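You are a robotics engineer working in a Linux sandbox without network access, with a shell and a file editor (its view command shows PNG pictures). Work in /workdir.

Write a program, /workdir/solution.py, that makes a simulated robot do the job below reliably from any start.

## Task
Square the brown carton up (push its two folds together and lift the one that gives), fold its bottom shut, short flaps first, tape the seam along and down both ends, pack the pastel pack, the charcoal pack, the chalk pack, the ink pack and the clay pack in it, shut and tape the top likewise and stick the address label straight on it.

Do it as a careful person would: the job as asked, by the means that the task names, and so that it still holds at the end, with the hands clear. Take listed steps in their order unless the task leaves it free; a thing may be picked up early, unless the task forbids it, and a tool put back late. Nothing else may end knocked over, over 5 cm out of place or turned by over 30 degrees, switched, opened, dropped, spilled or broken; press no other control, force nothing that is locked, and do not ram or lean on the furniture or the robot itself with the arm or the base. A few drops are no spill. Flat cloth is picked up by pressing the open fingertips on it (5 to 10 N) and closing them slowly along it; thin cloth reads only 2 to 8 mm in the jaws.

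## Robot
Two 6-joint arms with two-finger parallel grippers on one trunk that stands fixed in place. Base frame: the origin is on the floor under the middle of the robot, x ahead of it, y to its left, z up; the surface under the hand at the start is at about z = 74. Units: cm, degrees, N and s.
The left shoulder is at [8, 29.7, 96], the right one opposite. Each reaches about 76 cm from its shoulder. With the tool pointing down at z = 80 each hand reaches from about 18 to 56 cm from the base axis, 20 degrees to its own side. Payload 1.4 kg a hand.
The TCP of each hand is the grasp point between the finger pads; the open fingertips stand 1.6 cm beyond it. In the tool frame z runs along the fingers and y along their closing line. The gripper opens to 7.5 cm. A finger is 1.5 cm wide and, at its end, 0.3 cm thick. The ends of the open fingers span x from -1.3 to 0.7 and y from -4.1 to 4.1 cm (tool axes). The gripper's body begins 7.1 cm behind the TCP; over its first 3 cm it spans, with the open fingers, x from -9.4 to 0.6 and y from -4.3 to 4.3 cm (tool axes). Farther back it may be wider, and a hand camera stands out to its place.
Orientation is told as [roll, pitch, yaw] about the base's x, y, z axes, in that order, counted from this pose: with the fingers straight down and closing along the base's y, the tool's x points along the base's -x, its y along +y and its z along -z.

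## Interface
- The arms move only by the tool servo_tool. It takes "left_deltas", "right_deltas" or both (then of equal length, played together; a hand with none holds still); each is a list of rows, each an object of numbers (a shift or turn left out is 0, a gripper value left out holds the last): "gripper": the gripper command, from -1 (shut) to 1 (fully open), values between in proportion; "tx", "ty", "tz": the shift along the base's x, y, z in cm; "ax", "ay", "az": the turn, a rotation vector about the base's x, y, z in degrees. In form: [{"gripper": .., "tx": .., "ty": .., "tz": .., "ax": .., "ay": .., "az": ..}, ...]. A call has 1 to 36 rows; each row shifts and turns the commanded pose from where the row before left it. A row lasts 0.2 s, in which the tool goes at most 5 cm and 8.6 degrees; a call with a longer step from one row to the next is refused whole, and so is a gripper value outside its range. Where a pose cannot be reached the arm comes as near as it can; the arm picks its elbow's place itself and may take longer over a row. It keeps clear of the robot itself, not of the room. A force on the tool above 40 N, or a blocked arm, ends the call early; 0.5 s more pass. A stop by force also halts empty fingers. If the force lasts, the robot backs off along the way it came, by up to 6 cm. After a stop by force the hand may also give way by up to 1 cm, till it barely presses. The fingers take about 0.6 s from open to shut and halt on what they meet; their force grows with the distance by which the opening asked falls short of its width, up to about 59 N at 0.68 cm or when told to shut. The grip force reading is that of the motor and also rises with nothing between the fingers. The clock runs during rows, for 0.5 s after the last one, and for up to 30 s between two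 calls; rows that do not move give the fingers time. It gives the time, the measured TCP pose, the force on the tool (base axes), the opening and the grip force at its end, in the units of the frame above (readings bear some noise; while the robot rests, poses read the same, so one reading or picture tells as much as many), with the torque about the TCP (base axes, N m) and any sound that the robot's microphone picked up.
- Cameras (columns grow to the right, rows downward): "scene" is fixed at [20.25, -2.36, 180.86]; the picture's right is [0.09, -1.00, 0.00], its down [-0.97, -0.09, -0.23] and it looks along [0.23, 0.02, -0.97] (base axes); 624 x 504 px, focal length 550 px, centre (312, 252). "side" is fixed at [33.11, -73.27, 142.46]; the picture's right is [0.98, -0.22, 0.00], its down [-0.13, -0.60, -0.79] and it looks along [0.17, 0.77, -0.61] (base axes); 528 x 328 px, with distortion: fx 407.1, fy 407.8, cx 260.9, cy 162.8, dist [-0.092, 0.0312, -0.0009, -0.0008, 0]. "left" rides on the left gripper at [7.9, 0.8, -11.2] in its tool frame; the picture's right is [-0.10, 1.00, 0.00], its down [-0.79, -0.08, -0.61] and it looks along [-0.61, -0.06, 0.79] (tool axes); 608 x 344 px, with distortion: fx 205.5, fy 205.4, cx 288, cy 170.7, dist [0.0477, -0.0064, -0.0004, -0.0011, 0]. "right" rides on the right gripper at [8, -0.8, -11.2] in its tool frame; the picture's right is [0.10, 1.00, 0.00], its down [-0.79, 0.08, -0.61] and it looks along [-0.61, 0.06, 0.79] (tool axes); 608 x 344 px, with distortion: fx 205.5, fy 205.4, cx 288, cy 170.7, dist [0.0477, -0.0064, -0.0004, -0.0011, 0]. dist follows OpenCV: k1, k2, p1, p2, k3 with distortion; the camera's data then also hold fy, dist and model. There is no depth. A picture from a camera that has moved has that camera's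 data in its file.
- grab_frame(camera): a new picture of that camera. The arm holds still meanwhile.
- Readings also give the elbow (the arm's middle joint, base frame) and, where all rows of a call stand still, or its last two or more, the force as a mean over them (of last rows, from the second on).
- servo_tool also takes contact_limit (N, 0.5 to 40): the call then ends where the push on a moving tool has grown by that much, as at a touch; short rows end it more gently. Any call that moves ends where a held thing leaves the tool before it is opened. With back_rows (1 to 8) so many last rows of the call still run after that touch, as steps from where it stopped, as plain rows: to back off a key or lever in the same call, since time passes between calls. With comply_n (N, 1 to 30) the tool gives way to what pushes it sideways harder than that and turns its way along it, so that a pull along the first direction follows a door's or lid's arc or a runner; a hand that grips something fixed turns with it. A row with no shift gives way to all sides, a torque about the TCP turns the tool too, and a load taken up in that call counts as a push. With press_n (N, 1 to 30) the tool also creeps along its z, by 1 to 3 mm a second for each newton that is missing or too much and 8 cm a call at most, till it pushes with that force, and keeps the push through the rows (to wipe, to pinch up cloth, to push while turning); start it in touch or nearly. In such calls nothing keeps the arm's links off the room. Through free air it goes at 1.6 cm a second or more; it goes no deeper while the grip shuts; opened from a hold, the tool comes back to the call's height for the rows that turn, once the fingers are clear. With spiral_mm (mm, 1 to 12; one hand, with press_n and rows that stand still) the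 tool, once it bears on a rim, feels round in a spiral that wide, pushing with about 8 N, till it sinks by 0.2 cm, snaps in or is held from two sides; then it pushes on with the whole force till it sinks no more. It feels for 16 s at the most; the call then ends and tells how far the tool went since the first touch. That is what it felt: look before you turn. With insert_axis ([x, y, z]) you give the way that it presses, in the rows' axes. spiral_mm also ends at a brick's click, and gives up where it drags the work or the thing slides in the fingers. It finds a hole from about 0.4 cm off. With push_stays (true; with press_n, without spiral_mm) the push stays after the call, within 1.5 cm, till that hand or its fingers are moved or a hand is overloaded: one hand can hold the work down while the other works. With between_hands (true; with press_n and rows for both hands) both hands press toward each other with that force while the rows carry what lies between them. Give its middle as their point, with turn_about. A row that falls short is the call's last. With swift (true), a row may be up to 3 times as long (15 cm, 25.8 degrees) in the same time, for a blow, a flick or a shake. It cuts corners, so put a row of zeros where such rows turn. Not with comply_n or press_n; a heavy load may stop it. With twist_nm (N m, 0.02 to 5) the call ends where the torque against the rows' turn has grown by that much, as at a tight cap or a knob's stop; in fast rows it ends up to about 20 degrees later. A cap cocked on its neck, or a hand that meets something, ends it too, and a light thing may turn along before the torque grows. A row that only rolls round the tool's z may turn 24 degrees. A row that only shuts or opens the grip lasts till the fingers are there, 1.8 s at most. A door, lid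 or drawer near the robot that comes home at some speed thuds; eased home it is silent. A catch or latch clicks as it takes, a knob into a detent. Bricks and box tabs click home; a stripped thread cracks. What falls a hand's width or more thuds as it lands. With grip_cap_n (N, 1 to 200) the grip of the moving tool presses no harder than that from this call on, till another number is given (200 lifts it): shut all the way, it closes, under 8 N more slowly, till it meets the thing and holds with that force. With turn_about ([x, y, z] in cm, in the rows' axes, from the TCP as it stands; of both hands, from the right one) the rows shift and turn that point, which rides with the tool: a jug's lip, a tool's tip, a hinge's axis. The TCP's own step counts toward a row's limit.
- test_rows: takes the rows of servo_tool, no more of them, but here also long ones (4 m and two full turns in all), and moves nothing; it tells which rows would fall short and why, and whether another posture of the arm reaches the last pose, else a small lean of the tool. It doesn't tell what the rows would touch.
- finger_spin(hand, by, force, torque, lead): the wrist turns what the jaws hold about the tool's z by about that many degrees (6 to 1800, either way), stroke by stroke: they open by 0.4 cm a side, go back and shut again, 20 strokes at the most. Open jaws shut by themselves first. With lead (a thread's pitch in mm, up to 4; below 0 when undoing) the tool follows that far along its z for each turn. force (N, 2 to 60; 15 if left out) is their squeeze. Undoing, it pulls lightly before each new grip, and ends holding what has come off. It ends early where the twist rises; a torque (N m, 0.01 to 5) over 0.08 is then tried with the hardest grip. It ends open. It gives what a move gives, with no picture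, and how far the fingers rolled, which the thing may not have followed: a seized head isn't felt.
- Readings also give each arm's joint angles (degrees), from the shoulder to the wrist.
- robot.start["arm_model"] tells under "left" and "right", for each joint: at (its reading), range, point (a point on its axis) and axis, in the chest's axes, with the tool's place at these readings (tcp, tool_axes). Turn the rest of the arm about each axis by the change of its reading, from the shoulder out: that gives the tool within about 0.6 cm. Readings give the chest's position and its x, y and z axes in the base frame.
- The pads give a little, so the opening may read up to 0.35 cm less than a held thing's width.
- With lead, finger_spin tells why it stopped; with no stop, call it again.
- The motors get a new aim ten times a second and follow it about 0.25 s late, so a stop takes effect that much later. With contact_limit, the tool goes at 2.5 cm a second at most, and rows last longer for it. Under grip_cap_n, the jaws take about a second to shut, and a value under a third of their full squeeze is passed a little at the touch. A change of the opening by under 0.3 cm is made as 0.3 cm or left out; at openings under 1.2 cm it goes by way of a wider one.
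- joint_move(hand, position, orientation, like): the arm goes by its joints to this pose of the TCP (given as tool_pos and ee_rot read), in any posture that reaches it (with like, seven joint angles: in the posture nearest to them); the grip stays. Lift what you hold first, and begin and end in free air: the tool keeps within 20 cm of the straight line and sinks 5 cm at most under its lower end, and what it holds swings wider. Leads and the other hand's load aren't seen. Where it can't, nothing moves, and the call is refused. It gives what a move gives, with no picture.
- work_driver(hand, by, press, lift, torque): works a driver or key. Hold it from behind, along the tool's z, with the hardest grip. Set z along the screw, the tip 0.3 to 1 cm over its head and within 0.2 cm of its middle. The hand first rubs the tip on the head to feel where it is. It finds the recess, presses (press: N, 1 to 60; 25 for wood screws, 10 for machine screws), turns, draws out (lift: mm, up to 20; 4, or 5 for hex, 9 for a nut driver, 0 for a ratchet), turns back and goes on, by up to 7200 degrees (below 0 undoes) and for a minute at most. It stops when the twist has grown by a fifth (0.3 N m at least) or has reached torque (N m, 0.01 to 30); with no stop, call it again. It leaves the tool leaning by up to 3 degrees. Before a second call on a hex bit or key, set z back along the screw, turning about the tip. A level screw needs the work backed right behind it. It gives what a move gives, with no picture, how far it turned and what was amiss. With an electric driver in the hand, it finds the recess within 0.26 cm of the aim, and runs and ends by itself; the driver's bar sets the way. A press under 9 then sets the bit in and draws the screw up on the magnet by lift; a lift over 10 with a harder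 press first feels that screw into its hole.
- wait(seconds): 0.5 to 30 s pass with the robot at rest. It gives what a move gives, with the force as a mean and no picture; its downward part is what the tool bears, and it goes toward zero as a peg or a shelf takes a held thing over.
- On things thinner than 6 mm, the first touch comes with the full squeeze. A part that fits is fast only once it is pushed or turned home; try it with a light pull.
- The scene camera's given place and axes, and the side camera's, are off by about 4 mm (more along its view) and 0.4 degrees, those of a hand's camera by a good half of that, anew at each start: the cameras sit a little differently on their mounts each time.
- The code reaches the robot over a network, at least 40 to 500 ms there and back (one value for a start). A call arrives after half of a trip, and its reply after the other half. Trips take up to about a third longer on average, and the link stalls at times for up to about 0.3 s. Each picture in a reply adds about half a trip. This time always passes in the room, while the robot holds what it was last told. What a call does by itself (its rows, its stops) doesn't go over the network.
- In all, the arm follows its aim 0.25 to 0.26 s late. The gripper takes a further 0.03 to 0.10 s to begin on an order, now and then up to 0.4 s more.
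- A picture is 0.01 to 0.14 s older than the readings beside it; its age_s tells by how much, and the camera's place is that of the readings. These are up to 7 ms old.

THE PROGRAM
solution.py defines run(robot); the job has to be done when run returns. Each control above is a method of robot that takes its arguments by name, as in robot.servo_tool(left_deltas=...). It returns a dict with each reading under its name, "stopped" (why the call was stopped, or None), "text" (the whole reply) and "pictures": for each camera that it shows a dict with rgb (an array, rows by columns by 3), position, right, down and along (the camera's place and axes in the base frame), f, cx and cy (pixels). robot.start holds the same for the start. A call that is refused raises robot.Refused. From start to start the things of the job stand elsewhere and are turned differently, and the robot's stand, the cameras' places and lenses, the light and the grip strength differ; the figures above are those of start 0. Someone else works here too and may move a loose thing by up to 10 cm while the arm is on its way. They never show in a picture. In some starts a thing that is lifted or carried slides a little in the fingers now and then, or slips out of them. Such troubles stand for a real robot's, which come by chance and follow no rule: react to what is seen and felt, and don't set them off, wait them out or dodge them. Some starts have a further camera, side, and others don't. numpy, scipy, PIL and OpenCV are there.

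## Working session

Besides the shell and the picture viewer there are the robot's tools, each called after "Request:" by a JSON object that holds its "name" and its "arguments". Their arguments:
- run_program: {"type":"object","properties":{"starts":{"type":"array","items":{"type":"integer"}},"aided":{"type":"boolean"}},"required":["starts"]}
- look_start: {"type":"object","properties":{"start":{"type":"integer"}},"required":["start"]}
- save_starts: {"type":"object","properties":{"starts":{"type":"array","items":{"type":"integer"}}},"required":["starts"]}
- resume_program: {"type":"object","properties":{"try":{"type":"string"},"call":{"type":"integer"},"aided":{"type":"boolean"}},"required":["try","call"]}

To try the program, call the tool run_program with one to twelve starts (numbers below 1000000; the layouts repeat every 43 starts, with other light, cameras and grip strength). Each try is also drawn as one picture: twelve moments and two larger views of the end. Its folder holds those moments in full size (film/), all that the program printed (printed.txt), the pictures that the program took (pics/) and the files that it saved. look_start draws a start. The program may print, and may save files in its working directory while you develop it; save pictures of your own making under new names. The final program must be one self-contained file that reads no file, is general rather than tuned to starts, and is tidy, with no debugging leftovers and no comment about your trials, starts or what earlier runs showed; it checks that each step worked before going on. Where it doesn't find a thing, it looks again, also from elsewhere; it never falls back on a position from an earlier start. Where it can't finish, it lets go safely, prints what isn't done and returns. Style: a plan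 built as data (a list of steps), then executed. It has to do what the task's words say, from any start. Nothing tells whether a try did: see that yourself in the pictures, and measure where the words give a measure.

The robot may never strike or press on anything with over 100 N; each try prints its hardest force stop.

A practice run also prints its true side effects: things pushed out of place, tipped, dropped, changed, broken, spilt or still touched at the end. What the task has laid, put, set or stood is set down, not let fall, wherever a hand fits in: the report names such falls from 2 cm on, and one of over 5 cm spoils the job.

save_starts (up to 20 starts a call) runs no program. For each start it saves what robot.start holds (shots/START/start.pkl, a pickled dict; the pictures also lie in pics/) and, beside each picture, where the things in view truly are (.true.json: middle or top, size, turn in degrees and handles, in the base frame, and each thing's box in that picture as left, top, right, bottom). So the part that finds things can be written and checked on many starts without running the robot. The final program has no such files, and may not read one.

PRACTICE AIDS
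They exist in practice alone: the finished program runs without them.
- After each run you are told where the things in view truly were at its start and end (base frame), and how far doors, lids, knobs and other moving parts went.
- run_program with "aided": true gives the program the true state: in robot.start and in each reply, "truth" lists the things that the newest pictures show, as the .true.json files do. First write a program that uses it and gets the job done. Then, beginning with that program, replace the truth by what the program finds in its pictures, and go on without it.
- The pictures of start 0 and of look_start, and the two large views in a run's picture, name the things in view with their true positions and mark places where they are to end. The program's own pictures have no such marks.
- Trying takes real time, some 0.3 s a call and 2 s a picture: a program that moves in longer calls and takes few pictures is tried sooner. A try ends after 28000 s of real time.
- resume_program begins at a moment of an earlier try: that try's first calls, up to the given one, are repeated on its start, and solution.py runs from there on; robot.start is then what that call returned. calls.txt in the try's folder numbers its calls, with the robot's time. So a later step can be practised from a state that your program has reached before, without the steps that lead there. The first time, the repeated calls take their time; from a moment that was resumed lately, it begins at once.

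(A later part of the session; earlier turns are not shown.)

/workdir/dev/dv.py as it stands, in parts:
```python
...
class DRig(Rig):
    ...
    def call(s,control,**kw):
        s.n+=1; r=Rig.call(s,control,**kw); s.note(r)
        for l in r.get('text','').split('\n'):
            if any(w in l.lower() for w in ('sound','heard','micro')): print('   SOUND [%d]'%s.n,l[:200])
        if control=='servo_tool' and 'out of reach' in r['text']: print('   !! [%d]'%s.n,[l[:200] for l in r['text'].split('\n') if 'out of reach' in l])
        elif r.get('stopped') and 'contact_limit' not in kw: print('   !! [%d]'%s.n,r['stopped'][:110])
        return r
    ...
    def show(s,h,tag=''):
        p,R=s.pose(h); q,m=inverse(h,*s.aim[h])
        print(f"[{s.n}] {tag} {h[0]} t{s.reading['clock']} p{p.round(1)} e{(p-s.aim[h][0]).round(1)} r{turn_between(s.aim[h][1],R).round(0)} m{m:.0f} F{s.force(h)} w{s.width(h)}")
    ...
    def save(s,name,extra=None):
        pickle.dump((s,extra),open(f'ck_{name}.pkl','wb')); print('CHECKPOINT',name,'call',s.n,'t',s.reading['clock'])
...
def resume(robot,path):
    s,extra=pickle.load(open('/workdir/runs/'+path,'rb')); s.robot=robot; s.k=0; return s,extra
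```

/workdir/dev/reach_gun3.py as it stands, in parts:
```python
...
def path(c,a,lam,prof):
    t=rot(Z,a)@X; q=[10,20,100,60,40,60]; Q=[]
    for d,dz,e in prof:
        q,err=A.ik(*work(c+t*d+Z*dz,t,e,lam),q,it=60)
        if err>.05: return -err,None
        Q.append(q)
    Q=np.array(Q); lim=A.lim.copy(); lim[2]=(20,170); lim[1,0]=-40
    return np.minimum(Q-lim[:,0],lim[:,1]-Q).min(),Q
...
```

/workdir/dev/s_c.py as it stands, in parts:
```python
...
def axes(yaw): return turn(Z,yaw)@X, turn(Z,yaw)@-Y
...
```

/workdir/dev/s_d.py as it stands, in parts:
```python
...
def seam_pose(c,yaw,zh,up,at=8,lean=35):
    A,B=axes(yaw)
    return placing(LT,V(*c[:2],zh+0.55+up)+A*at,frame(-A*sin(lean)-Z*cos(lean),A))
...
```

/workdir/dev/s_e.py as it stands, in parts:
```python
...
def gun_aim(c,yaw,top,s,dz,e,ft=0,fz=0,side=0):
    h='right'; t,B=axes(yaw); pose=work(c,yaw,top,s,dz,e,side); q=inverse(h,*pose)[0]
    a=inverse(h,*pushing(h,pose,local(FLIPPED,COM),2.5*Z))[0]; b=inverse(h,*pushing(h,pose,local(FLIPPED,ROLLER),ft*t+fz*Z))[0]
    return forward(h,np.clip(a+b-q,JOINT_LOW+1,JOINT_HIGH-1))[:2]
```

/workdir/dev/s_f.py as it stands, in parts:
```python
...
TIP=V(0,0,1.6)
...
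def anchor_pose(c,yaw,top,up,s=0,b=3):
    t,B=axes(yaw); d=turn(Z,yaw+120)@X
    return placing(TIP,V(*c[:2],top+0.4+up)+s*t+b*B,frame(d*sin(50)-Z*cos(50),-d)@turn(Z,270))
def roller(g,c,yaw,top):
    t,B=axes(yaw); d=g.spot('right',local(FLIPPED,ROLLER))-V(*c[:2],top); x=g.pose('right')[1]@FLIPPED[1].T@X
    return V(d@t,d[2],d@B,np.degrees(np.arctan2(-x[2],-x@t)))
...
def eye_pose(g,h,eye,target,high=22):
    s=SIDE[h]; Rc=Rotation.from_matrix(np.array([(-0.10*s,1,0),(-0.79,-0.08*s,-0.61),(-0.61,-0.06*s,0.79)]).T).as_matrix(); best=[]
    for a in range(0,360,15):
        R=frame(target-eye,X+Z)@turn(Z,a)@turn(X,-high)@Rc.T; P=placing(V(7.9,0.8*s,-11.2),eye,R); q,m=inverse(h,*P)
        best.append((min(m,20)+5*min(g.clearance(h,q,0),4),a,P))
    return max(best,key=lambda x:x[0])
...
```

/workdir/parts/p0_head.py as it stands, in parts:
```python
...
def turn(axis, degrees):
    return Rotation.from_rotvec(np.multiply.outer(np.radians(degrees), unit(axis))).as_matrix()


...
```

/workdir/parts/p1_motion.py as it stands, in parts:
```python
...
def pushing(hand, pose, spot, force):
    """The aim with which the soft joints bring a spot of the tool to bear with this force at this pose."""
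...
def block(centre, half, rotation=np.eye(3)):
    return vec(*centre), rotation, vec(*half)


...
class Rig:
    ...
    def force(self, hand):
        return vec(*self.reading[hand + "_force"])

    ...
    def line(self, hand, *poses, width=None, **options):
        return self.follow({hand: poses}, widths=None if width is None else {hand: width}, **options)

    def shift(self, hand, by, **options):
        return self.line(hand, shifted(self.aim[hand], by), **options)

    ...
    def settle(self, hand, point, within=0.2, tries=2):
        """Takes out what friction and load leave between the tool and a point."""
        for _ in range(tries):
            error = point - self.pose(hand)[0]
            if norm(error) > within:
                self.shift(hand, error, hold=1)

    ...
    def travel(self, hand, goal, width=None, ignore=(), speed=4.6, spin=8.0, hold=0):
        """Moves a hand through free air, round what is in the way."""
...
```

View /workdir/v/a.png

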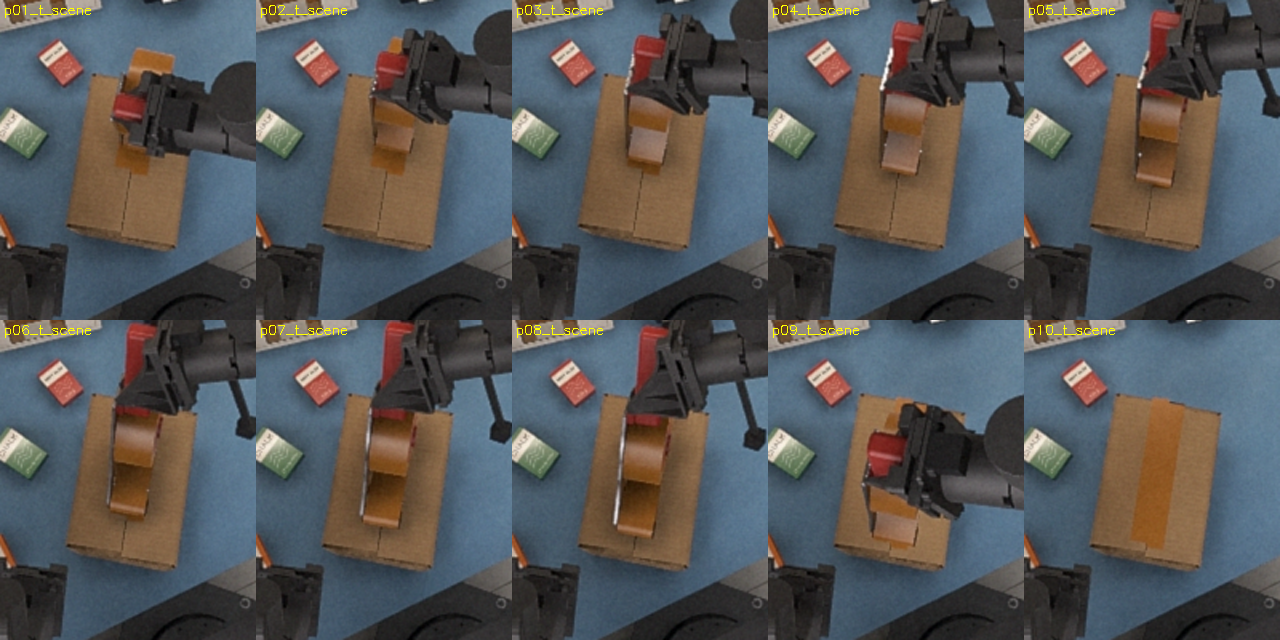

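```bash
cd /workdir; cat runs/051_start39/solution.py; cat runs/051_start39/printed.txt; cat runs/053_start39/solution.py;  cat runs/053_start39/printed.txt
```

```text
import sys; sys.path.insert(0,'/workdir/dev')
from s_f import *
def run(robot):
    g,(c,yaw)=resume(robot,'050_start39/ck_half.pkl'); top=91.85; t,B=axes(yaw); h='right'
    def go(*pts,pic=False,speed=0.8):
        g.line(h,*[gun_aim(c,yaw,top,*p,side=0.5) for p in pts],speed=speed,spin=4); r=roller(g,c,yaw,top)
        print('want',pts[-1],'got',r.round(1),'F',(g.force(h)@t).round(1),g.force(h)[2],end=' '); g.box('')
        if pic: g.pic('left','t')
    g.line('left',seam_pose(c,yaw,91.3,0.3,at=7,lean=40),seam_pose(c,yaw,91.3,3,at=9,lean=40),seam_pose(c,yaw,91.3,4,at=15,lean=40),speed=1.5); g.box('left off')
    # camera looks at the far wall from the far side
    eye=V(*c[:2],97)+t*17+B*22; look=unit(V(*c[:2],90)+t*10-eye); best=[]
    Rc=np.array([(-0.10,1,0),(-0.79,-0.08,-0.61),(-0.61,-0.06,0.79)]).T
    for a in range(0,360,15):
        R=frame(look,Z)@turn(Z,a)@Rc.T; R=Rotation.from_matrix(R).as_matrix(); P=placing(V(7.9,0.8,-11.2),eye,R); q,m=inverse('left',*P)
        best.append((min(m,30)+3*min(g.clearance('left',q,0,other=False),6),a,P))
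    b=max(best,key=lambda x:x[0]); print(b[:2],b[2][0]); g.travel('left',b[2],width=0,hold=1); g.pic('left','v')
    go((1,1.2,66,1,-3)); go((5,1.2,58,1,-3),pic=True); go((9,1.2,50,1,-3)); g.save('far',(c,yaw))
    go((11.4,1.2,47,0.5,-2),pic=True); go((12.4,0.5,46,0,-1)); go((12.6,-1,45,-1,-1),pic=True); go((12.6,-3,45,-1.5,-1)); go((12.6,-5,45,-1.5,-1),pic=True)
    g.save('down',(c,yaw))
    go((12.6,-5,58,-1.5,0),pic=True); go((13,-5,72,-1.5,0),pic=True); go((13.3,-5,85,-1.5,0),pic=True); go((16,-5,75,0,0),pic=True)
left off c [40.8 -0.4 86.6] yaw 146.0 axis [[0.0, 0.0, 1.0]] shear 87.6 bb90 bt2 fb90 lb96 rb92 F [ 2. -2.  1.] [2. 2. 5.]
(np.float64(30.896889318327414), 285) [35.58 14.91 92.5 ]
want (1, 1.2, 66, 1, -3) got [ 1.7  0.8  0.2 67.2] F -0.8 2.4  c [40.8 -0.4 86.6] yaw 146.0 axis [[0.0, 0.0, 1.0]] shear 87.6 bb90 bt2 fb90 lb96 rb92 F [-1.  0.  2.] [2. 2. 2.]
want (5, 1.2, 58, 1, -3) got [ 6.5  0.9  0.2 60.8] F -0.7 1.0  c [40.8 -0.4 86.6] yaw 146.0 axis [[0.0, 0.0, 1.0]] shear 87.6 bb90 bt2 fb90 lb96 rb92 F [-0.  0.  0.] [1. 0. 1.]
want (9, 1.2, 50, 1, -3) got [ 9.5  1.1  0.3 51.5] F -1.3 -0.4  c [40.8 -0.4 86.6] yaw 146.0 axis [[0.0, 0.0, 1.0]] shear 87.6 bb90 bt2 fb90 lb96 rb92 F [-1. -1.  2.] [ 0. -2. -0.]
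CHECKPOINT far call 220 t 304.9
want (11.4, 1.2, 47, 0.5, -2) got [12.6 -1.4 -0.5 49.5] F -2.4 -5.6  c [40.8 -0.4 86.6] yaw 146.0 axis [[0.0, 0.0, 1.0]] shear 87.6 bb90 bt2 fb90 lb96 rb92 F [-0. -0.  0.] [ 0. -4. -6.]
want (12.4, 0.5, 46, 0, -1) got [12.8 -1.7 -0.9 47.5] F -2.0 -5.3  c [40.8 -0.4 86.6] yaw 146.0 axis [[0.0, 0.0, 1.0]] shear 87.6 bb90 bt2 fb90 lb96 rb92 F [-1. -1.  1.] [ 0. -3. -5.]
want (12.6, -1, 45, -1, -1) got [12.3 -1.5 -0.4 45.9] F -0.8 -2.3  c [40.8 -0.4 86.6] yaw 146.0 axis [[0.0, 0.0, 1.0]] shear 87.6 bb90 bt2 fb90 lb96 rb92 F [ 0. -0.  1.] [ 1.  0. -2.]
want (12.6, -3, 45, -1.5, -1) got [11.8 -3.5 -0.7 44.7] F -0.1 -3.3  c [40.8 -0.4 86.6] yaw 146.0 axis [[0.0, 0.0, 1.0]] shear 87.6 bb90 bt2 fb90 lb96 rb92 F [-1. -0.  1.] [ 0. -0. -3.]
want (12.6, -5, 45, -1.5, -1) got [11.7 -5.3 -0.7 44.6] F 0.7 -1.7  c [40.8 -0.4 86.6] yaw 146.0 axis [[0.0, 0.0, 1.0]] shear 87.6 bb90 bt2 fb90 lb96 rb92 F [-1. -0.  1.] [-0.  1. -2.]
CHECKPOINT down call 233 t 312.4
want (12.6, -5, 58, -1.5, 0) got [11.3 -5.5 -0.2 55.1] F 2.1 -4.2  c [40.9 -0.4 86.6] yaw 146.0 axis [[0.0, 0.0, 1.0]] shear 87.6 bb90 bt2 fb90 lb96 rb92 F [-1. -1.  1.] [-1.  3. -4.]
want (13, -5, 72, -1.5, 0) got [11.4 -5.2  0.4 69. ] F 0.7 -2.7  c [41.6 -1.1 86.6] yaw 145.0 axis [[0.0, 0.0, 1.0]] shear 87.6 bb90 fb90 lb96 rb92 F [-1. -0.  2.] [ 1.  2. -3.]
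want (13.3, -5, 85, -1.5, 0) got [11.8 -4.9  1.1 82.1] F 1.0 -1.5  c [42.8 -1.8 86.6] yaw 145.0 axis [[0.0, 0.0, 1.0]] shear 87.6 bb90 fb90 lb96 rb92 F [ 0. -1.  1.] [ 1.  4. -2.]
want (16, -5, 75, 0, 0) got [16.6 -5.9 -0.6 76.6] F -0.4 -5.6  c [42.8 -1.8 86.6] yaw 145.0 axis [[0.0, 0.0, 1.0]] shear 87.6 bb90 fb90 lb96 rb92 F [-1. -1.  0.] [-1. -2. -6.]
import sys; sys.path.insert(0,'/workdir/dev')
from s_f import *
def run(robot):
    g,(c,yaw)=resume(robot,'051_start39/ck_far.pkl'); top=91.85; t,B=axes(yaw); h='right'
    def go(*pts,pic=False,speed=0.8):
        g.line(h,*[gun_aim(c,yaw,top,*p,side=0.5) for p in pts],speed=speed,spin=4); r=roller(g,c,yaw,top)
        print('want',pts[-1],'got',r.round(1),'F',(g.force(h)@t).round(1),g.force(h)[2],end=' '); g.box('')
        if pic: g.pic('left','t')
    C=V(*c[:2],88); look(g,'left',C+t*19+B*23+Z*6,C+t*12)
    go((10.5,1.2,47,0,-1.5)); go((11.4,0.8,45,0,-1),pic=True); go((11.6,0,43,-1,-0.5)); go((11.6,-1,42,-2,0),pic=True); go((11.2,-3,42,-2,0),pic=True); go((10.8,-5,42,-2,0),pic=True)
    g.save('down',(c,yaw))
    go((15,-5,42,0,0),pic=True); go((18,0,42,0,0),pic=True); go((20,8,42,0,0),pic=True); go((20,14,42,0,0),pic=True); g.pic('scene')
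   route left [220] clearance [0.3 1.8 3.2 4.9 5.9 7.4 8.8 9.1 8.2 6.8 6.2]
want (10.5, 1.2, 47, 0, -1.5) got [11.6 -0.9 -0.3 49.1] F -1.1 -4.9  c [40.8 -0.4 86.6] yaw 146.0 axis [[0.0, 0.0, 1.0]] shear 87.6 bb90 bt2 fb90 lb96 F [-0. -0.  2.] [ 0. -2. -5.]
want (11.4, 0.8, 45, 0, -1) got [12.  -0.9 -0.5 46.9] F -1.3 -3.6  c [40.8 -0.4 86.6] yaw 146.0 axis [[0.0, 0.0, 1.0]] shear 87.6 bb90 bt2 fb90 lb96 F [-0. -1.  1.] [ 1. -1. -4.]
want (11.6, 0, 43, -1, -0.5) got [11.2 -0.5 -0.3 43.7] F 0.3 -3.5  c [40.8 -0.4 86.6] yaw 146.0 axis [[0.0, 0.0, 1.0]] shear 87.6 bb90 bt2 fb90 lb96 F [-0. -1.  1.] [-0. -0. -4.]
want (11.6, -1, 42, -2, 0) got [10.5 -0.7 -0.5 41.5] F -0.5 -1.8  c [41.3 -0.9 86.6] yaw 146.0 axis [[0.0, 0.0, 1.0]] shear 87.6 bb90 fb90 lb96 F [ 1. -1.  1.] [ 0. -0. -2.]
want (11.2, -3, 42, -2, 0) got [10.1 -2.5 -0.8 40.8] F 1.0 -2.9  c [41.6 -1.1 86.6] yaw 146.0 axis [[0.0, 0.0, 1.0]] shear 87.6 bb90 fb90 lb96 F [ 0. -1.  2.] [-1.  1. -3.]
want (10.8, -5, 42, -2, 0) got [ 9.8 -4.4 -0.8 40.7] F 0.3 -3.4  c [41.7 -1.2 86.6] yaw 146.0 axis [[0.0, 0.0, 1.0]] shear 87.6 bb90 fb90 lb96 F [-0. -1.  2.] [-1. -1. -3.]
CHECKPOINT down call 239 t 322.1
want (15, -5, 42, 0, 0) got [15.  -5.6  0.3 42.8] F -2.7 -4.9  c [41.7 -1.2 86.6] yaw 146.0 axis [[0.0, 0.0, 1.0]] shear 87.6 bb90 fb90 lb96 F [-0. -0.  1.] [ 1. -4. -5.]
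   SOUND [243] heard: snap
want (18, 0, 42, 0, 0) got [18.1 -0.6  0.7 43.2] F -3.4 -4.8  c [41.7 -1.2 86.6] yaw 146.0 axis [[0.0, 0.0, 1.0]] shear 87.6 bb90 fb90 lb96 F [-0. -2.  1.] [ 1. -4. -5.]
want (20, 8, 42, 0, 0) got [20.   7.2  0.7 43.1] F -4.7 -6.8  c [41.7 -1.2 86.6] yaw 146.0 axis [[0.0, 0.0, 1.0]] shear 87.6 bb90 fb90 lb96 F [-1.  0.  1.] [ 2. -5. -7.]
want (20, 14, 42, 0, 0) got [20.2 13.4  0.9 43.2] F -3.4 -8.1  c [41.7 -1.2 86.6] yaw 146.0 axis [[0.0, 0.0, 1.0]] shear 87.6 bb90 fb90 lb96 F [ 0. -1.  0.] [ 2. -4. -8.]
```

```bash
cd /workdir; cat > solution.py <<'E'
import sys; sys.path.insert(0,'/workdir/dev')
from s_f import *
def run(robot):
    g,(c,yaw)=resume(robot,'050_start39/ck_gun.pkl'); top=91.85; t,B=axes(yaw); h='right'
    g.solids['wall']=block((50,54,120),(80,10,60))
    def go(*pts,pic=False,speed=0.8):
        g.line(h,*[gun_aim(c,yaw,top,*p,side=0.5) for p in pts],speed=speed,spin=4); r=roller(g,c,yaw,top)
        print(g.n,'want',pts[-1],'got',r.round(1),'F',(g.force(h)@t).round(1),g.force(h)[2]); return r
    go((-15,-2.5,68)); go((-12.6,-2.5,68,3),(-12.6,-2.5,68,5))
    for dz in (-3,-2,-1): go((-12.6,dz,68,4,2))
    go((-12.6,0,68,3,2)); go((-12.4,0.6,68,2,1)); go((-12,1.0,68,1.5,0)); go((-11.4,1.2,68,1,-2))
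    for s in range(-10,-3,2): go((s,1.2,66,0.5,-4))
    g.line('left',seam_pose(c,yaw,91.3,0.3,at=7,lean=40),seam_pose(c,yaw,91.3,3,at=9,lean=40),seam_pose(c,yaw,91.3,4,at=15,lean=40),speed=1.5); g.shift('left',V(3,14,0))
    for s in range(-2,8,2): go((s,1.2,60-s*2,0.5,-4))
    P=anchor_pose(c,yaw,top,3); g.travel('left',P,width=0,hold=1); g.settle('left',P[0],0.3,1)
    g.line('left',anchor_pose(c,yaw,top,0),pushing('left',anchor_pose(c,yaw,top,0),TIP,-18*Z),speed=1.5); g.show('left'); g.box('anchored')
    g.save('anch',(c,yaw))
    go((7.5,1.2,42,0,-4)); go((9,1.2,40,-1,-4)); go((10.5,1.2,38,-2,-4)); go((11.4,1.0,36,-4,-4)); go((12,0.6,35,-5,-4)); go((12.6,0,35,-6,-4)); go((12.6,-1,35,-7,-3))
    for dz in (-2,-3,-4,-5): go((12.6,dz,35,-7,-2))
    go((12.6,-5,55,-7,0)); go((17,-3,60,0,0),(19,7,55,0,0))
    g.line('left',anchor_pose(c,yaw,top,0),anchor_pose(c,yaw,top,5,b=8),speed=2)
    C=V(*c[:2],88); b=eye_pose(g,'left',C+t*22+B*21+Z*6,C+t*12); g.line('left',b[2],hold=1); g.pic('left','v')
E
```

```text
(no output)
```

Request:
{"name": "resume_program", "arguments": {"try": "050_start39", "call": 187, "aided": true}}

```text
start 39: the program ran to its end; ended at 331 s after 39 calls; force stops 0; side effects: parcel gun is still touched; picture: runs/060_start39/film.png
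truly, at the start (base frame, cm): brown carton middle [33.1, 3.2, 74.2], turned -80.0 degrees; pastel pack middle [41.2, 26.0, 75.2], turned -178.0 degrees; brown carton inside top [28.7, 2.5, 81.8], turned -80.0 degrees; charcoal pack middle [30.7, 37.0, 75.1], turned 94.0 degrees; chalk pack middle [55.1, 13.8, 75.4], turned -60.0 degrees; ink pack middle [63.8, 33.4, 76.0], turned -92.0 degrees; clay pack middle [63.3, 2.5, 75.2], turned -75.0 degrees; address label middle [68.5, -21.7, 81.5], turned -100.0 degrees; brown carton front bottom flap middle [24.3, 1.8, 74.2], turned to 0.0 degrees (shut 90.0, open 0.0); brown carton left bottom flap middle [24.1, 5.3, 74.8], turned to 0.0 degrees (shut 90.0, open 0.0); brown carton back bottom flap middle [26.8, -13.0, 75.1], turned to 0.0 degrees (shut 90.0, open 0.0); brown carton left wall middle [32.5, 6.7, 74.8], turned to 2.0 degrees (shut 90.0, open 0.0); brown carton back wall middle [35.6, -11.5, 75.1], turned to 178.0 degrees (shut 90.0, open 0.0); brown carton right bottom flap middle [27.8, -16.4, 74.4], turned to -0.0 degrees (shut 90.0, open 0.0); brown carton right wall middle [36.2, -15.0, 74.4], turned to 2.0 degrees (shut 90.0, open 0.0); brown carton front top flap middle [41.8, 4.7, 74.2], turned to 0.0 degrees (shut 90.0, open 0.0)
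truly, at the end (base frame, cm): brown carton middle [36.2, -6.7, 86.6], turned -34.0 degrees; pastel pack middle [41.2, 26.0, 75.2], turned -178.0 degrees; brown carton inside top [40.5, -0.3, 91.1], turned -34.0 degrees; charcoal pack middle [30.7, 37.0, 75.1], turned 94.0 degrees; chalk pack middle [55.1, 13.8, 75.4], turned -60.0 degrees; ink pack middle [63.8, 33.4, 76.0], turned -92.0 degrees; clay pack middle [63.3, 2.5, 75.2], turned -75.0 degrees; address label middle [68.5, -21.7, 81.5], turned -100.0 degrees; red tape gun middle [20.3, 12.7, 112.3], turned -39.0 degrees; brown carton left wall middle [31.6, 5.8, 86.6], turned to 87.5 degrees (shut 90.0, open 0.0); brown carton left bottom flap middle [34.6, 3.6, 90.9], turned to 95.9 degrees (shut 90.0, open 0.0); brown carton back bottom flap middle [43.2, 2.5, 91.7], turned to 90.4 degrees (shut 90.0, open 0.0); brown carton back wall middle [45.4, 5.7, 86.6], turned to 92.5 degrees (shut 90.0, open 0.0); brown carton left top flap middle [31.6, 5.8, 78.2], turned to -0.0 degrees (shut 90.0, open 0.0); brown carton front bottom flap middle [38.4, -3.5, 91.7], turned to 90.4 degrees (shut 90.0, open 0.0); brown carton back top flap middle [45.4, 5.6, 77.8], turned to 1.2 degrees (shut 90.0, open 0.0)
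truly, parts that move: brown carton front bottom flap turns from 90 (shut) to 0 (open) degrees: 0 at the start, 0 to 90.5 on the way, 90.4 at the end; brown carton left bottom flap turns from 90 (shut) to 0 (open) degrees: 0 at the start, 0 to 95.9 on the way, 95.9 at the end; brown carton back bottom flap turns from 90 (shut) to 0 (open) degrees: 0 at the start, 0 to 90.4 on the way, 90.4 at the end; brown carton left wall turns from 90 (shut) to 0 (open) degrees: 2 at the start, 2 to 87.5 on the way, 87.5 at the end; brown carton back wall turns from 90 (shut) to 0 (open) degrees: 178 at the start, 92.5 to 178 on the way, 92.5 at the end; brown carton right bottom flap turns from 90 (shut) to 0 (open) degrees: -0 at the start, -0 to 91.5 on the way, 91.5 at the end; brown carton right wall turns from 90 (shut) to 0 (open) degrees: 2 at the start, 2 to 87.5 on the way, 87.5 at the end; brown carton front top flap turns from 90 (shut) to 0 (open) degrees: 0 at the start, 0 to 0 on the way, 0 at the end
8, 4, 2) got [-12.9  -4.4  -0.9  69.5] F -5.7 -7.3
   SOUND [192] heard: rip
192 want (-12.6, -1, 68, 4, 2) got [-12.9  -2.9  -0.1  68.8] F -4.3 -7.0
   SOUND [193] heard: rip
193 want (-12.6, 0, 68, 3, 2) got [-13.   -1.7   0.1  68.7] F -2.6 -6.6
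194 want (-12.4, 0.6, 68, 2, 1) got [-13.   -1.4  -0.1  68.6] F -3.8 -6.7
195 want (-12, 1.0, 68, 1.5, 0) got [-13.   -1.5  -0.4  68.4] F -3.5 -6.4
196 want (-11.4, 1.2, 68, 1, -2) got [-13.   -1.9  -1.5  68. ] F -3.7 -5.7
197 want (-10, 1.2, 66, 0.5, -4) got [-12.9  -1.8  -2.3  64.5] F -7.4 -3.0
198 want (-8, 1.2, 66, 0.5, -4) got [-12.8  -1.5  -3.2  61.8] F -9.9 -2.2
199 want (-6, 1.2, 66, 0.5, -4) got [-9.1  0.6 -1.5 61.9] F -0.1 2.4
   SOUND [200] heard: snap, rip
200 want (-4, 1.2, 66, 0.5, -4) got [-4.1  0.7  0.2 66.3] F -1.5 2.7
   SOUND [203] heard: rip
203 want (-2, 1.2, 64, 0.5, -4) got [-2.   0.7  0.5 64.3] F -1.7 2.8
   SOUND [204] heard: rip
204 want (0, 1.2, 60, 0.5, -4) got [ 0.3  0.8  0.6 61.1] F -1.0 1.9
   SOUND [205] heard: rip
205 want (2, 1.2, 56, 0.5, -4) got [ 2.5  0.8  0.4 57.6] F -1.2 2.6
   SOUND [206] heard: rip
206 want (4, 1.2, 52, 0.5, -4) got [ 4.7  0.9  0.1 54. ] F -0.7 1.7
207 want (6, 1.2, 48, 0.5, -4) got [ 6.3  1.  -0.  49.4] F -0.9 1.7
   route left [207] clearance [6.1 7.9 8.5 8.9 9.1 9.5 9.9 8.4 5.4 1.8 0.4]
[209]  l t305.7 p[42.6  3.7 93.1] e[ 1.  -3.3  8.1] r[-14.  -4.  -1.] m41 F[-0.2  1.1 17.8] w0.0
anchored c [40.8 -0.4 86.6] yaw 146.0 axis [[0.0, 0.0, 1.0]] shear 87.5 bb90 fb90 lb96 rb92 F [-0.  1. 18.] [1. 0. 2.]
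CHECKPOINT anch call 210 t 305.7
   SOUND [211] heard: rip
211 want (7.5, 1.2, 42, 0, -4) got [ 7.3  1.1 -0.  42.7] F -0.5 2.7
212 want (9, 1.2, 40, -1, -4) got [ 7.7  1.2 -0.5 38.6] F -1.6 1.3
213 want (10.5, 1.2, 38, -2, -4) got [ 8.1  1.3 -1.2 34.9] F -1.5 -0.1
214 want (11.4, 1.0, 36, -4, -4) got [ 7.8  1.4 -2.1 31. ] F -1.7 -0.4
215 want (12, 0.6, 35, -5, -4) got [ 7.5  1.4 -2.8 28.1] F -2.7 -0.3
216 want (12.6, 0, 35, -6, -4) got [ 7.2  1.5 -3.4 26.3] F -1.6 -0.5
217 want (12.6, -1, 35, -7, -3) got [ 6.8  1.5 -3.6 25.3] F 0.6 0.2
218 want (12.6, -2, 35, -7, -2) got [ 6.5  1.4 -3.7 24.1] F 0.6 2.2
219 want (12.6, -3, 35, -7, -2) got [ 6.   1.4 -4.  22.6] F 1.5 3.0
220 want (12.6, -4, 35, -7, -2) got [ 5.4  1.4 -4.5 20.8] F 1.4 3.5
221 want (12.6, -5, 35, -7, -2) got [ 4.9  1.3 -4.8 19. ] F 1.7 5.2
222 want (12.6, -5, 55, -7, 0) got [ 1.8  1.1 -4.3 35.7] F 1.1 4.2
   SOUND [223] heard: snap
223 want (19, 7, 55, 0, 0) got [19.6  6.   0.2 56.8] F -2.2 -6.5
```

```bash
cd /workdir; python3 - <<'E'
import pickle,sys,numpy as np
sys.path.insert(0,'dev')
from s_f import *
import glob
for f in sorted(glob.glob('runs/049_start39/p*gun*.pkl'))+sorted(glob.glob('runs/050_start39/p*gun*.pkl'))+sorted(glob.glob('runs/059_start39/p0[19]*.pkl')):
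    d=pickle.load(open(f,'rb'))
    for t in d['truth']:
        if 'gun' in t['name']:
            print(t); print(turn(Z,-t['yaw'])@(V(*t['centre'])-t['handles'][0]))
E
head -12 runs/060_start39/printed.txt
```

```text
{'name': 'red tape gun', 'centre': [44.5, -32.9, 76.9], 'size': [30.7, 12.5, 5.8], 'yaw': 48.0, 'tilt': 0, 'foot_top_z': [74.0, 79.8], 'handles': [[39.5, -41.0, 76.9]]}
[9.37 1.7  0.  ]
{'name': 'red tape gun', 'centre': [44.3, -32.5, 78.4], 'size': [30.7, 12.5, 5.8], 'yaw': 46.0, 'tilt': 1, 'foot_top_z': [75.3, 81.6], 'handles': [[39.1, -40.5, 78.5]]}
[ 9.37  1.82 -0.1 ]
{'name': 'red tape gun', 'centre': [55.1, -10.9, 100.6], 'size': [30.7, 12.5, 5.8], 'yaw': -44.0, 'tilt': 87, 'foot_top_z': [84.0, 117.1], 'handles': [[52.0, -8.3, 109.1]]}
[ 4.04  0.28 -8.5 ]
{'name': 'red tape gun', 'centre': [45.1, -34.1, 76.9], 'size': [30.7, 12.5, 5.8], 'yaw': 52.0, 'tilt': 0, 'foot_top_z': [74.0, 79.8], 'handles': [[40.7, -42.5, 76.9]]}
[9.33 1.7  0.  ]
{'name': 'red tape gun', 'centre': [44.4, -3.4, 107.9], 'size': [30.7, 12.5, 5.8], 'yaw': -47.0, 'tilt': 88, 'foot_top_z': [91.6, 124.2], 'handles': [[41.9, -1.1, 116.8]]}
[ 3.39  0.26 -8.9 ]
{'name': 'red tape gun', 'centre': [38.1, 1.0, 118.6], 'size': [30.7, 12.5, 5.8], 'yaw': -167.0, 'tilt': 88, 'foot_top_z': [103.0, 134.3], 'handles': [[37.3, 2.2, 128.0]]}
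[-0.51  1.35 -9.4 ]
188 want (-15, -2.5, 68) got [-13.6  -4.5  -0.6  71.7] F -2.4 -2.9
189 want (-12.6, -2.5, 68, 5) got [-12.8  -4.7  -1.   69.8] F -8.6 -2.5
190 want (-12.6, -3, 68, 4, 2) got [-12.9  -4.5  -0.9  69.5] F -7.3 -3.5
191 want (-12.6, -2, 68, 4, 2) got [-12.9  -4.4  -0.9  69.5] F -5.7 -7.3
   SOUND [192] heard: rip
192 want (-12.6, -1, 68, 4, 2) got [-12.9  -2.9  -0.1  68.8] F -4.3 -7.0
   SOUND [193] heard: rip
193 want (-12.6, 0, 68, 3, 2) got [-13.   -1.7   0.1  68.7] F -2.6 -6.6
194 want (-12.4, 0.6, 68, 2, 1) got [-13.   -1.4  -0.1  68.6] F -3.8 -6.7
195 want (-12, 1.0, 68, 1.5, 0) got [-13.   -1.5  -0.4  68.4] F -3.5 -6.4
196 want (-11.4, 1.2, 68, 1, -2) got [-13.   -1.9  -1.5  68. ] F -3.7 -5.7
197 want (-10, 1.2, 66, 0.5, -4) got [-12.9  -1.8  -2.3  64.5] F -7.4 -3.0
```

```bash
cd /workdir; cat >> dev/s_f.py <<'E'
def true_roller(g,c,yaw,top):
    t,B=axes(yaw); g.call('grab_frame',camera='right'); T=g.truth['red tape gun']; H=V(*T['handles'][0])-V(*c[:2],top); d=V(*T['centre'])-V(*T['handles'][0])
    z=complex(d@t,d[2]); z=z/abs(z)*np.sqrt(max(9.51**2-(d@B)**2,1))*np.exp(1j*np.radians(18.9))*23.76/9.51
    return V(H@t+z.real,H[2]+z.imag,H@B+2.5*d@B,np.degrees(np.angle(-z))-8.47)
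E
cat > solution.py <<'E'
import sys; sys.path.insert(0,'/workdir/dev')
from s_f import *
def run(robot):
    g,(c,yaw)=resume(robot,'060_start39/ck_anch.pkl'); top=91.85; t,B=axes(yaw); h='right'
    def go(*pts,pic=False,speed=0.8):
        g.line(h,*[gun_aim(c,yaw,top,*p,side=0.5) for p in pts],speed=speed,spin=4); r=roller(g,c,yaw,top); n=g.n
        print(n,'want',V(*pts[-1]),'got',r.round(1),'true',true_roller(g,c,yaw,top).round(1),'F',(g.force(h)@t).round(1),g.force(h)[2]); return r
    go((7,1.2,38,0,-2)); s=7
    for i in range(12):
        s+=0.5; r=go((s,1.2,38,0,-1.5))
        if r[1]<0.6: break
    go((s,1.2,38,-2,-1)); go((s,1.2,38,-4,-1)); go((s,1.2,38,-6,-1))
    for dz in (0,-1,-2,-3,-4): go((12.6,dz,38,-7,-1))
E
```

```text
(no output)
```

Request:
{"name": "resume_program", "arguments": {"try": "060_start39", "call": 210, "aided": true}}

```text
start 39: the program ran to its end; ended at 326 s after 34 calls; force stops 0; side effects: parcel back bottom is still touched; parcel gun is still touched; picture: runs/061_start39/film.png
truly, at the start (base frame, cm): brown carton middle [33.1, 3.2, 74.2], turned -80.0 degrees; pastel pack middle [41.2, 26.0, 75.2], turned -178.0 degrees; brown carton inside top [28.7, 2.5, 81.8], turned -80.0 degrees; charcoal pack middle [30.7, 37.0, 75.1], turned 94.0 degrees; chalk pack middle [55.1, 13.8, 75.4], turned -60.0 degrees; ink pack middle [63.8, 33.4, 76.0], turned -92.0 degrees; clay pack middle [63.3, 2.5, 75.2], turned -75.0 degrees; address label middle [68.5, -21.7, 81.5], turned -100.0 degrees; brown carton front bottom flap middle [24.3, 1.8, 74.2], turned to 0.0 degrees (shut 90.0, open 0.0); brown carton left bottom flap middle [24.1, 5.3, 74.8], turned to 0.0 degrees (shut 90.0, open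 0.0); brown carton back bottom flap middle [26.8, -13.0, 75.1], turned to 0.0 degrees (shut 90.0, open 0.0); brown carton left wall middle [32.5, 6.7, 74.8], turned to 2.0 degrees (shut 90.0, open 0.0); brown carton back wall middle [35.6, -11.5, 75.1], turned to 178.0 degrees (shut 90.0, open 0.0); brown carton right bottom flap middle [27.8, -16.4, 74.4], turned to -0.0 degrees (shut 90.0, open 0.0); brown carton right wall middle [36.2, -15.0, 74.4], turned to 2.0 degrees (shut 90.0, open 0.0); brown carton front top flap middle [41.8, 4.7, 74.2], turned to 0.0 degrees (shut 90.0, open 0.0)
truly, at the end (base frame, cm): brown carton middle [36.2, -6.6, 86.6], turned -34.0 degrees; pastel pack middle [41.2, 26.0, 75.2], turned -178.0 degrees; brown carton inside top [40.6, -0.3, 91.1], turned -34.0 degrees; charcoal pack middle [30.7, 37.0, 75.1], turned 94.0 degrees; chalk pack middle [55.1, 13.8, 75.4], turned -60.0 degrees; ink pack middle [63.8, 33.4, 76.0], turned -92.0 degrees; clay pack middle [63.3, 2.5, 75.2], turned -75.0 degrees; address label middle [68.5, -21.7, 81.5], turned -100.0 degrees; brown carton back bottom flap middle [43.3, 2.6, 91.7], turned to 90.4 degrees (shut 90.0, open 0.0); brown carton back wall middle [45.4, 5.7, 86.6], turned to 92.5 degrees (shut 90.0, open 0.0); red tape gun middle [23.2, 10.0, 100.4], turned -41.0 degrees; brown carton left bottom flap middle [34.7, 3.6, 90.9], turned to 95.9 degrees (shut 90.0, open 0.0); brown carton front bottom flap middle [38.4, -3.5, 91.7], turned to 90.4 degrees (shut 90.0, open 0.0); brown carton right bottom flap middle [47.0, -4.5, 91.2], turned to 91.5 degrees (shut 90.0, open 0.0); brown carton left wall middle [31.6, 5.9, 86.6], turned to 87.5 degrees (shut 90.0, open 0.0); brown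 carton right wall middle [50.1, -6.8, 86.6], turned to 87.5 degrees (shut 90.0, open 0.0)
truly, parts that move: brown carton front bottom flap turns from 90 (shut) to 0 (open) degrees: 0 at the start, 0 to 90.5 on the way, 90.4 at the end; brown carton left bottom flap turns from 90 (shut) to 0 (open) degrees: 0 at the start, 0 to 95.9 on the way, 95.9 at the end; brown carton back bottom flap turns from 90 (shut) to 0 (open) degrees: 0 at the start, 0 to 90.4 on the way, 90.4 at the end; brown carton left wall turns from 90 (shut) to 0 (open) degrees: 2 at the start, 2 to 87.5 on the way, 87.5 at the end; brown carton back wall turns from 90 (shut) to 0 (open) degrees: 178 at the start, 92.5 to 178 on the way, 92.5 at the end; brown carton right bottom flap turns from 90 (shut) to 0 (open) degrees: -0 at the start, -0 to 91.5 on the way, 91.5 at the end; brown carton right wall turns from 90 (shut) to 0 (open) degrees: 2 at the start, 2 to 87.5 on the way, 87.5 at the end; brown carton front top flap turns from 90 (shut) to 0 (open) degrees: 0 at the start, 0 to 0.8 on the way, 0.7 at the end
   SOUND [211] heard: rip
211 want [ 7.   1.2 38.   0.  -2. ] got [ 7.   1.2  0.2 38.9] true [ 8.5  1.1 -1.9 40.9] F -0.2 0.5
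213 want [ 7.5  1.2 38.   0.  -1.5] got [ 7.1  1.3  0.1 38.1] true [ 8.6  1.1 -1.9 40.1] F -1.0 0.0
215 want [ 8.   1.2 38.   0.  -1.5] got [ 7.3  1.3 -0.  37.4] true [ 8.8  1.1 -2.1 39.4] F -1.3 -1.2
217 want [ 8.5  1.2 38.   0.  -1.5] got [ 7.5  1.3 -0.2 36.8] true [ 8.9  1.1 -2.4 38.7] F -2.2 -0.9
219 want [ 9.   1.2 38.   0.  -1.5] got [ 8.   1.3 -0.2 36.5] true [ 9.4  1.1 -2.2 38.4] F -2.5 -1.8
221 want [ 9.5  1.2 38.   0.  -1.5] got [ 8.6  1.3 -0.  36.6] true [10.1  1.1 -2.  38.7] F -2.5 -2.4
223 want [10.   1.2 38.   0.  -1.5] got [ 9.1  1.4  0.1 36.7] true [10.6  1.1 -2.  38.7] F -2.7 -2.5
225 want [10.5  1.2 38.   0.  -1.5] got [ 9.6  1.4  0.2 36.7] true [11.   1.1 -1.9 38.7] F -2.2 -1.6
227 want [11.   1.2 38.   0.  -1.5] got [11.1 -0.1  0.2 39. ] true [12.9 -0.6 -2.  41.4] F -1.8 -5.2
229 want [11.   1.2 38.  -2.  -1. ] got [10.9 -0.2 -0.1 39. ] true [12.8 -0.7 -2.  41.4] F -0.5 -5.3
231 want [11.   1.2 38.  -4.  -1. ] got [10.7 -0.2 -0.1 38.8] true [12.6 -0.5 -2.  40.9] F 1.7 -5.9
233 want [11.   1.2 38.  -6.  -1. ] got [10.6 -0.  -0.2 38.4] true [12.8 -0.6 -2.  41.4] F 3.0 -6.6
235 want [12.6  0.  38.  -7.  -1. ] got [10.7 -0.8 -0.9 36.4] true [12.8 -1.4 -2.7 39.4] F 1.7 -4.9
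237 want [12.6 -1.  38.  -7.  -1. ] got [10.7 -1.  -0.9 36.1] true [12.9 -1.6 -2.7 39.4] F 4.1 -2.7
239 want [12.6 -2.  38.  -7.  -1. ] got [10.7 -1.8 -0.8 36.2] true [12.9 -2.4 -2.7 39.6] F 4.6 -1.7
241 want [12.6 -3.  38.  -7.  -1. ] got [10.7 -2.7 -0.8 36.2] true [12.7 -3.3 -2.7 39.1] F 3.6 -2.1
243 want [12.6 -4.  38.  -7.  -1. ] got [10.7 -3.9 -0.8 36.1] true [12.7 -4.4 -2.7 39.1] F 3.9 -2.4
```

```bash
cd /workdir; cat > solution.py <<'E'
import sys; sys.path.insert(0,'/workdir/dev')
from s_f import *
def run(robot):
    g,(c,yaw)=resume(robot,'060_start39/ck_anch.pkl'); top=91.85; t,B=axes(yaw); h='right'
    import io,contextlib
    def go(*pts,speed=0.8,q=False):
        f=io.StringIO()
        with contextlib.redirect_stdout(f): g.line(h,*[gun_aim(c,yaw,top,*p,side=2) for p in pts],speed=speed,spin=5)
        r=roller(g,c,yaw,top); snd=f.getvalue().split('heard:')[-1].strip()
        print('(%.1f %.1f F%.0f %s)'%(r[0],r[1],g.force(h)[2],snd),end=' '); return r
    g.line('left',anchor_pose(c,yaw,top,0),anchor_pose(c,yaw,top,5,b=8),speed=2); g.shift('left',V(-3,16,0))
    go((7,13,60,0,0),speed=2); print()
    # threshold
    go((-9,13,60),(-9,4,60),speed=3); go((-9,1.2,60,0,-4))
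    for s in np.arange(-8,-3,1.): go((s,1.2,60,0,-4))
    print('| -2:',end='')
    for s in np.arange(-3,3,1.): go((s,1.2,60,0,-2))
    print('| -4:',end='')
    for s in np.arange(3,8,1.): go((s,1.2,60,0,-4))
    go((7,13,60,0,0),speed=2); print()
    # gap
    for gap in (0,2):
        print('gap',gap)
        go((-9,13,60),(-9,4,60),speed=3); go((-9,1.2,60,0,-4))
        for s in np.arange(-8,-3,1.): go((s,1.2,60,0,-4))
        print('| up',end=''); go((-4,4.5,60)); go((-4+gap,4.5,60)); print('| down',end=''); go((-4+gap,1.2,60,0,-4))
        for s in np.arange(-3+gap,6,1.): go((s,1.2,60,0,-4))
        go((5,13,60,0,0),speed=2); print()
    g.shift(h,V(-3,-25,0)); g.pic('scene','t')
E
```

```text
(no output)
```

Request:
{"name": "resume_program", "arguments": {"try": "060_start39", "call": 210, "aided": true}}

```text
start 39: the program ran to its end; ended at 393 s after 62 calls; force stops 0; side effects: parcel gun is still touched; picture: runs/062_start39/film.png
truly, at the start (base frame, cm): brown carton middle [33.1, 3.2, 74.2], turned -80.0 degrees; pastel pack middle [41.2, 26.0, 75.2], turned -178.0 degrees; brown carton inside top [28.7, 2.5, 81.8], turned -80.0 degrees; charcoal pack middle [30.7, 37.0, 75.1], turned 94.0 degrees; chalk pack middle [55.1, 13.8, 75.4], turned -60.0 degrees; ink pack middle [63.8, 33.4, 76.0], turned -92.0 degrees; clay pack middle [63.3, 2.5, 75.2], turned -75.0 degrees; address label middle [68.5, -21.7, 81.5], turned -100.0 degrees; brown carton front bottom flap middle [24.3, 1.8, 74.2], turned to 0.0 degrees (shut 90.0, open 0.0); brown carton left bottom flap middle [24.1, 5.3, 74.8], turned to 0.0 degrees (shut 90.0, open 0.0); brown carton back bottom flap middle [26.8, -13.0, 75.1], turned to 0.0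 degrees (shut 90.0, open 0.0); brown carton left wall middle [32.5, 6.7, 74.8], turned to 2.0 degrees (shut 90.0, open 0.0); brown carton back wall middle [35.6, -11.5, 75.1], turned to 178.0 degrees (shut 90.0, open 0.0); brown carton right bottom flap middle [27.8, -16.4, 74.4], turned to -0.0 degrees (shut 90.0, open 0.0); brown carton right wall middle [36.2, -15.0, 74.4], turned to 2.0 degrees (shut 90.0, open 0.0); brown carton front top flap middle [41.8, 4.7, 74.2], turned to 0.0 degrees (shut 90.0, open 0.0)
truly, at the end (base frame, cm): brown carton middle [36.2, -6.6, 86.6], turned -34.0 degrees; pastel pack middle [41.2, 26.0, 75.2], turned -178.0 degrees; brown carton inside top [40.6, -0.3, 91.1], turned -34.0 degrees; charcoal pack middle [30.7, 37.0, 75.1], turned 94.0 degrees; chalk pack middle [55.1, 13.8, 75.4], turned -60.0 degrees; ink pack middle [63.8, 33.4, 76.0], turned -92.0 degrees; clay pack middle [63.3, 2.5, 75.2], turned -75.0 degrees; address label middle [68.5, -21.7, 81.5], turned -100.0 degrees; red tape gun middle [31.0, -20.2, 119.6], turned -42.0 degrees; brown carton back wall middle [45.4, 5.7, 86.6], turned to 92.5 degrees (shut 90.0, open 0.0); brown carton back bottom flap middle [43.3, 2.6, 91.7], turned to 90.4 degrees (shut 90.0, open 0.0); brown carton left bottom flap middle [34.7, 3.6, 90.9], turned to 95.9 degrees (shut 90.0, open 0.0); brown carton left wall middle [31.6, 5.9, 86.6], turned to 87.5 degrees (shut 90.0, open 0.0); brown carton back top flap middle [45.4, 5.6, 77.8], turned to 1.6 degrees (shut 90.0, open 0.0); brown carton front bottom flap middle [38.4, -3.5, 91.7], turned to 90.3 degrees (shut 90.0, open 0.0); brown carton left top flap middle [31.6, 5.9, 78.2], turned to -0.0 degrees (shut 90.0,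 open 0.0)
truly, parts that move: brown carton front bottom flap turns from 90 (shut) to 0 (open) degrees: 0 at the start, 0 to 90.4 on the way, 90.3 at the end; brown carton left bottom flap turns from 90 (shut) to 0 (open) degrees: 0 at the start, 0 to 95.9 on the way, 95.9 at the end; brown carton back bottom flap turns from 90 (shut) to 0 (open) degrees: 0 at the start, 0 to 90.4 on the way, 90.4 at the end; brown carton left wall turns from 90 (shut) to 0 (open) degrees: 2 at the start, 2 to 87.5 on the way, 87.5 at the end; brown carton back wall turns from 90 (shut) to 0 (open) degrees: 178 at the start, 92.5 to 178 on the way, 92.5 at the end; brown carton right bottom flap turns from 90 (shut) to 0 (open) degrees: -0 at the start, -0 to 91.5 on the way, 91.5 at the end; brown carton right wall turns from 90 (shut) to 0 (open) degrees: 2 at the start, 2 to 87.5 on the way, 87.5 at the end; brown carton front top flap turns from 90 (shut) to 0 (open) degrees: 0 at the start, 0 to 0 on the way, 0 at the end
(7.2 12.9 F-7 snap) 
(-7.8 0.9 F-2 ) (-8.6 0.7 F3 rip) (-8.3 0.7 F4 ) (-7.6 0.7 F2 rip) (-6.7 0.7 F3 ) (-5.7 0.7 F3 rip) (-4.6 0.7 F2 ) | -2:(-3.5 0.8 F-0 rip) (-2.5 0.9 F0 ) (-1.5 0.8 F1 ) (-0.4 0.9 F1 ) (0.7 0.9 F0 ) (1.8 0.9 F-0 ) | -4:(2.5 0.9 F2 snap, rip) (3.5 0.9 F2 rip) (4.4 0.9 F1 ) (5.3 0.9 F1 rip) (6.4 0.9 F-1 rip) (7.6 12.5 F-6 snap) 
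gap 0
(-7.9 1.0 F-3 ) (-8.6 0.7 F4 rip) (-8.3 0.7 F3 ) (-7.6 0.7 F3 rip) (-6.8 0.7 F3 ) (-5.6 0.7 F3 rip) (-4.7 0.7 F2 ) | up(-3.9 2.2 F-7 ) (-3.8 2.2 F-5 ) | down(-3.9 0.8 F4 rip) (-3.1 0.7 F2 ) (-2.5 0.8 F2 rip) (-1.5 0.8 F2 ) (-0.4 0.8 F2 rip) (0.6 0.8 F2 ) (1.5 0.9 F3 rip) (2.6 0.9 F1 ) (3.7 0.9 F1 rip) (4.6 0.9 F0 rip) (5.6 12.2 F-7 snap) 
gap 2
(-7.5 1.0 F-1 ) (-8.4 0.7 F4 rip) (-8.2 0.7 F4 ) (-7.5 0.7 F3 rip) (-6.7 0.7 F3 ) (-5.7 0.7 F2 rip) (-4.7 0.7 F2 ) | up(-3.8 2.3 F-6 ) (-1.5 2.3 F-5 ) | down(-1.8 0.8 F4 rip) (-1.5 0.8 F3 ) (-0.4 0.8 F2 rip) (0.7 0.8 F2 ) (1.7 0.9 F1 rip) (2.7 0.9 F1 ) (3.6 0.9 F1 rip) (4.6 0.9 F1 rip) (5.6 12.0 F-7 snap)
```

```bash
cd /workdir
cat > solution.py <<'E'
import sys; sys.path.insert(0,'/workdir/dev')
from s_f import *
def run(robot):
    g,(c,yaw)=resume(robot,'060_start39/ck_anch.pkl'); top=91.85; t,B=axes(yaw); h='right'
    def go(*pts,pic=False,speed=0.8):
        g.line(h,*[gun_aim(c,yaw,top,*p,side=1.0) for p in pts],speed=speed,spin=4); r=roller(g,c,yaw,top); n=g.n
        print(n,'want',V(*pts[-1]),'got',r.round(1),'true',true_roller(g,c,yaw,top).round(1),'F',(g.force(h)@t).round(1),g.force(h)[2]); return r
    go((7,1.2,38,0,-5)); s=7
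    for i in range(12):
        s+=0.8; r=go((s,1.2,38,0,-5))
        if r[1]<0.2: break
    go((11.5,1.2,38,0,0)); go((10.8,0,38,-4,0)); go((10.8,0,38,-10,0))
    for dz in (-1,-2,-3,-4,-5): go((10.8,dz,38,-10,0))
    go((10.8,-5,55,-7,0)); go((17,-3,60,0,0),(19,7,55,0,0))
    g.line('left',anchor_pose(c,yaw,top,0),anchor_pose(c,yaw,top,5,b=8),speed=2)
    C=V(*c[:2],88); b=eye_pose(g,'left',C+t*22+B*21+Z*6,C+t*12); g.line('left',b[2],hold=1); g.pic('left','v')
E
```

```text
(no output)
```

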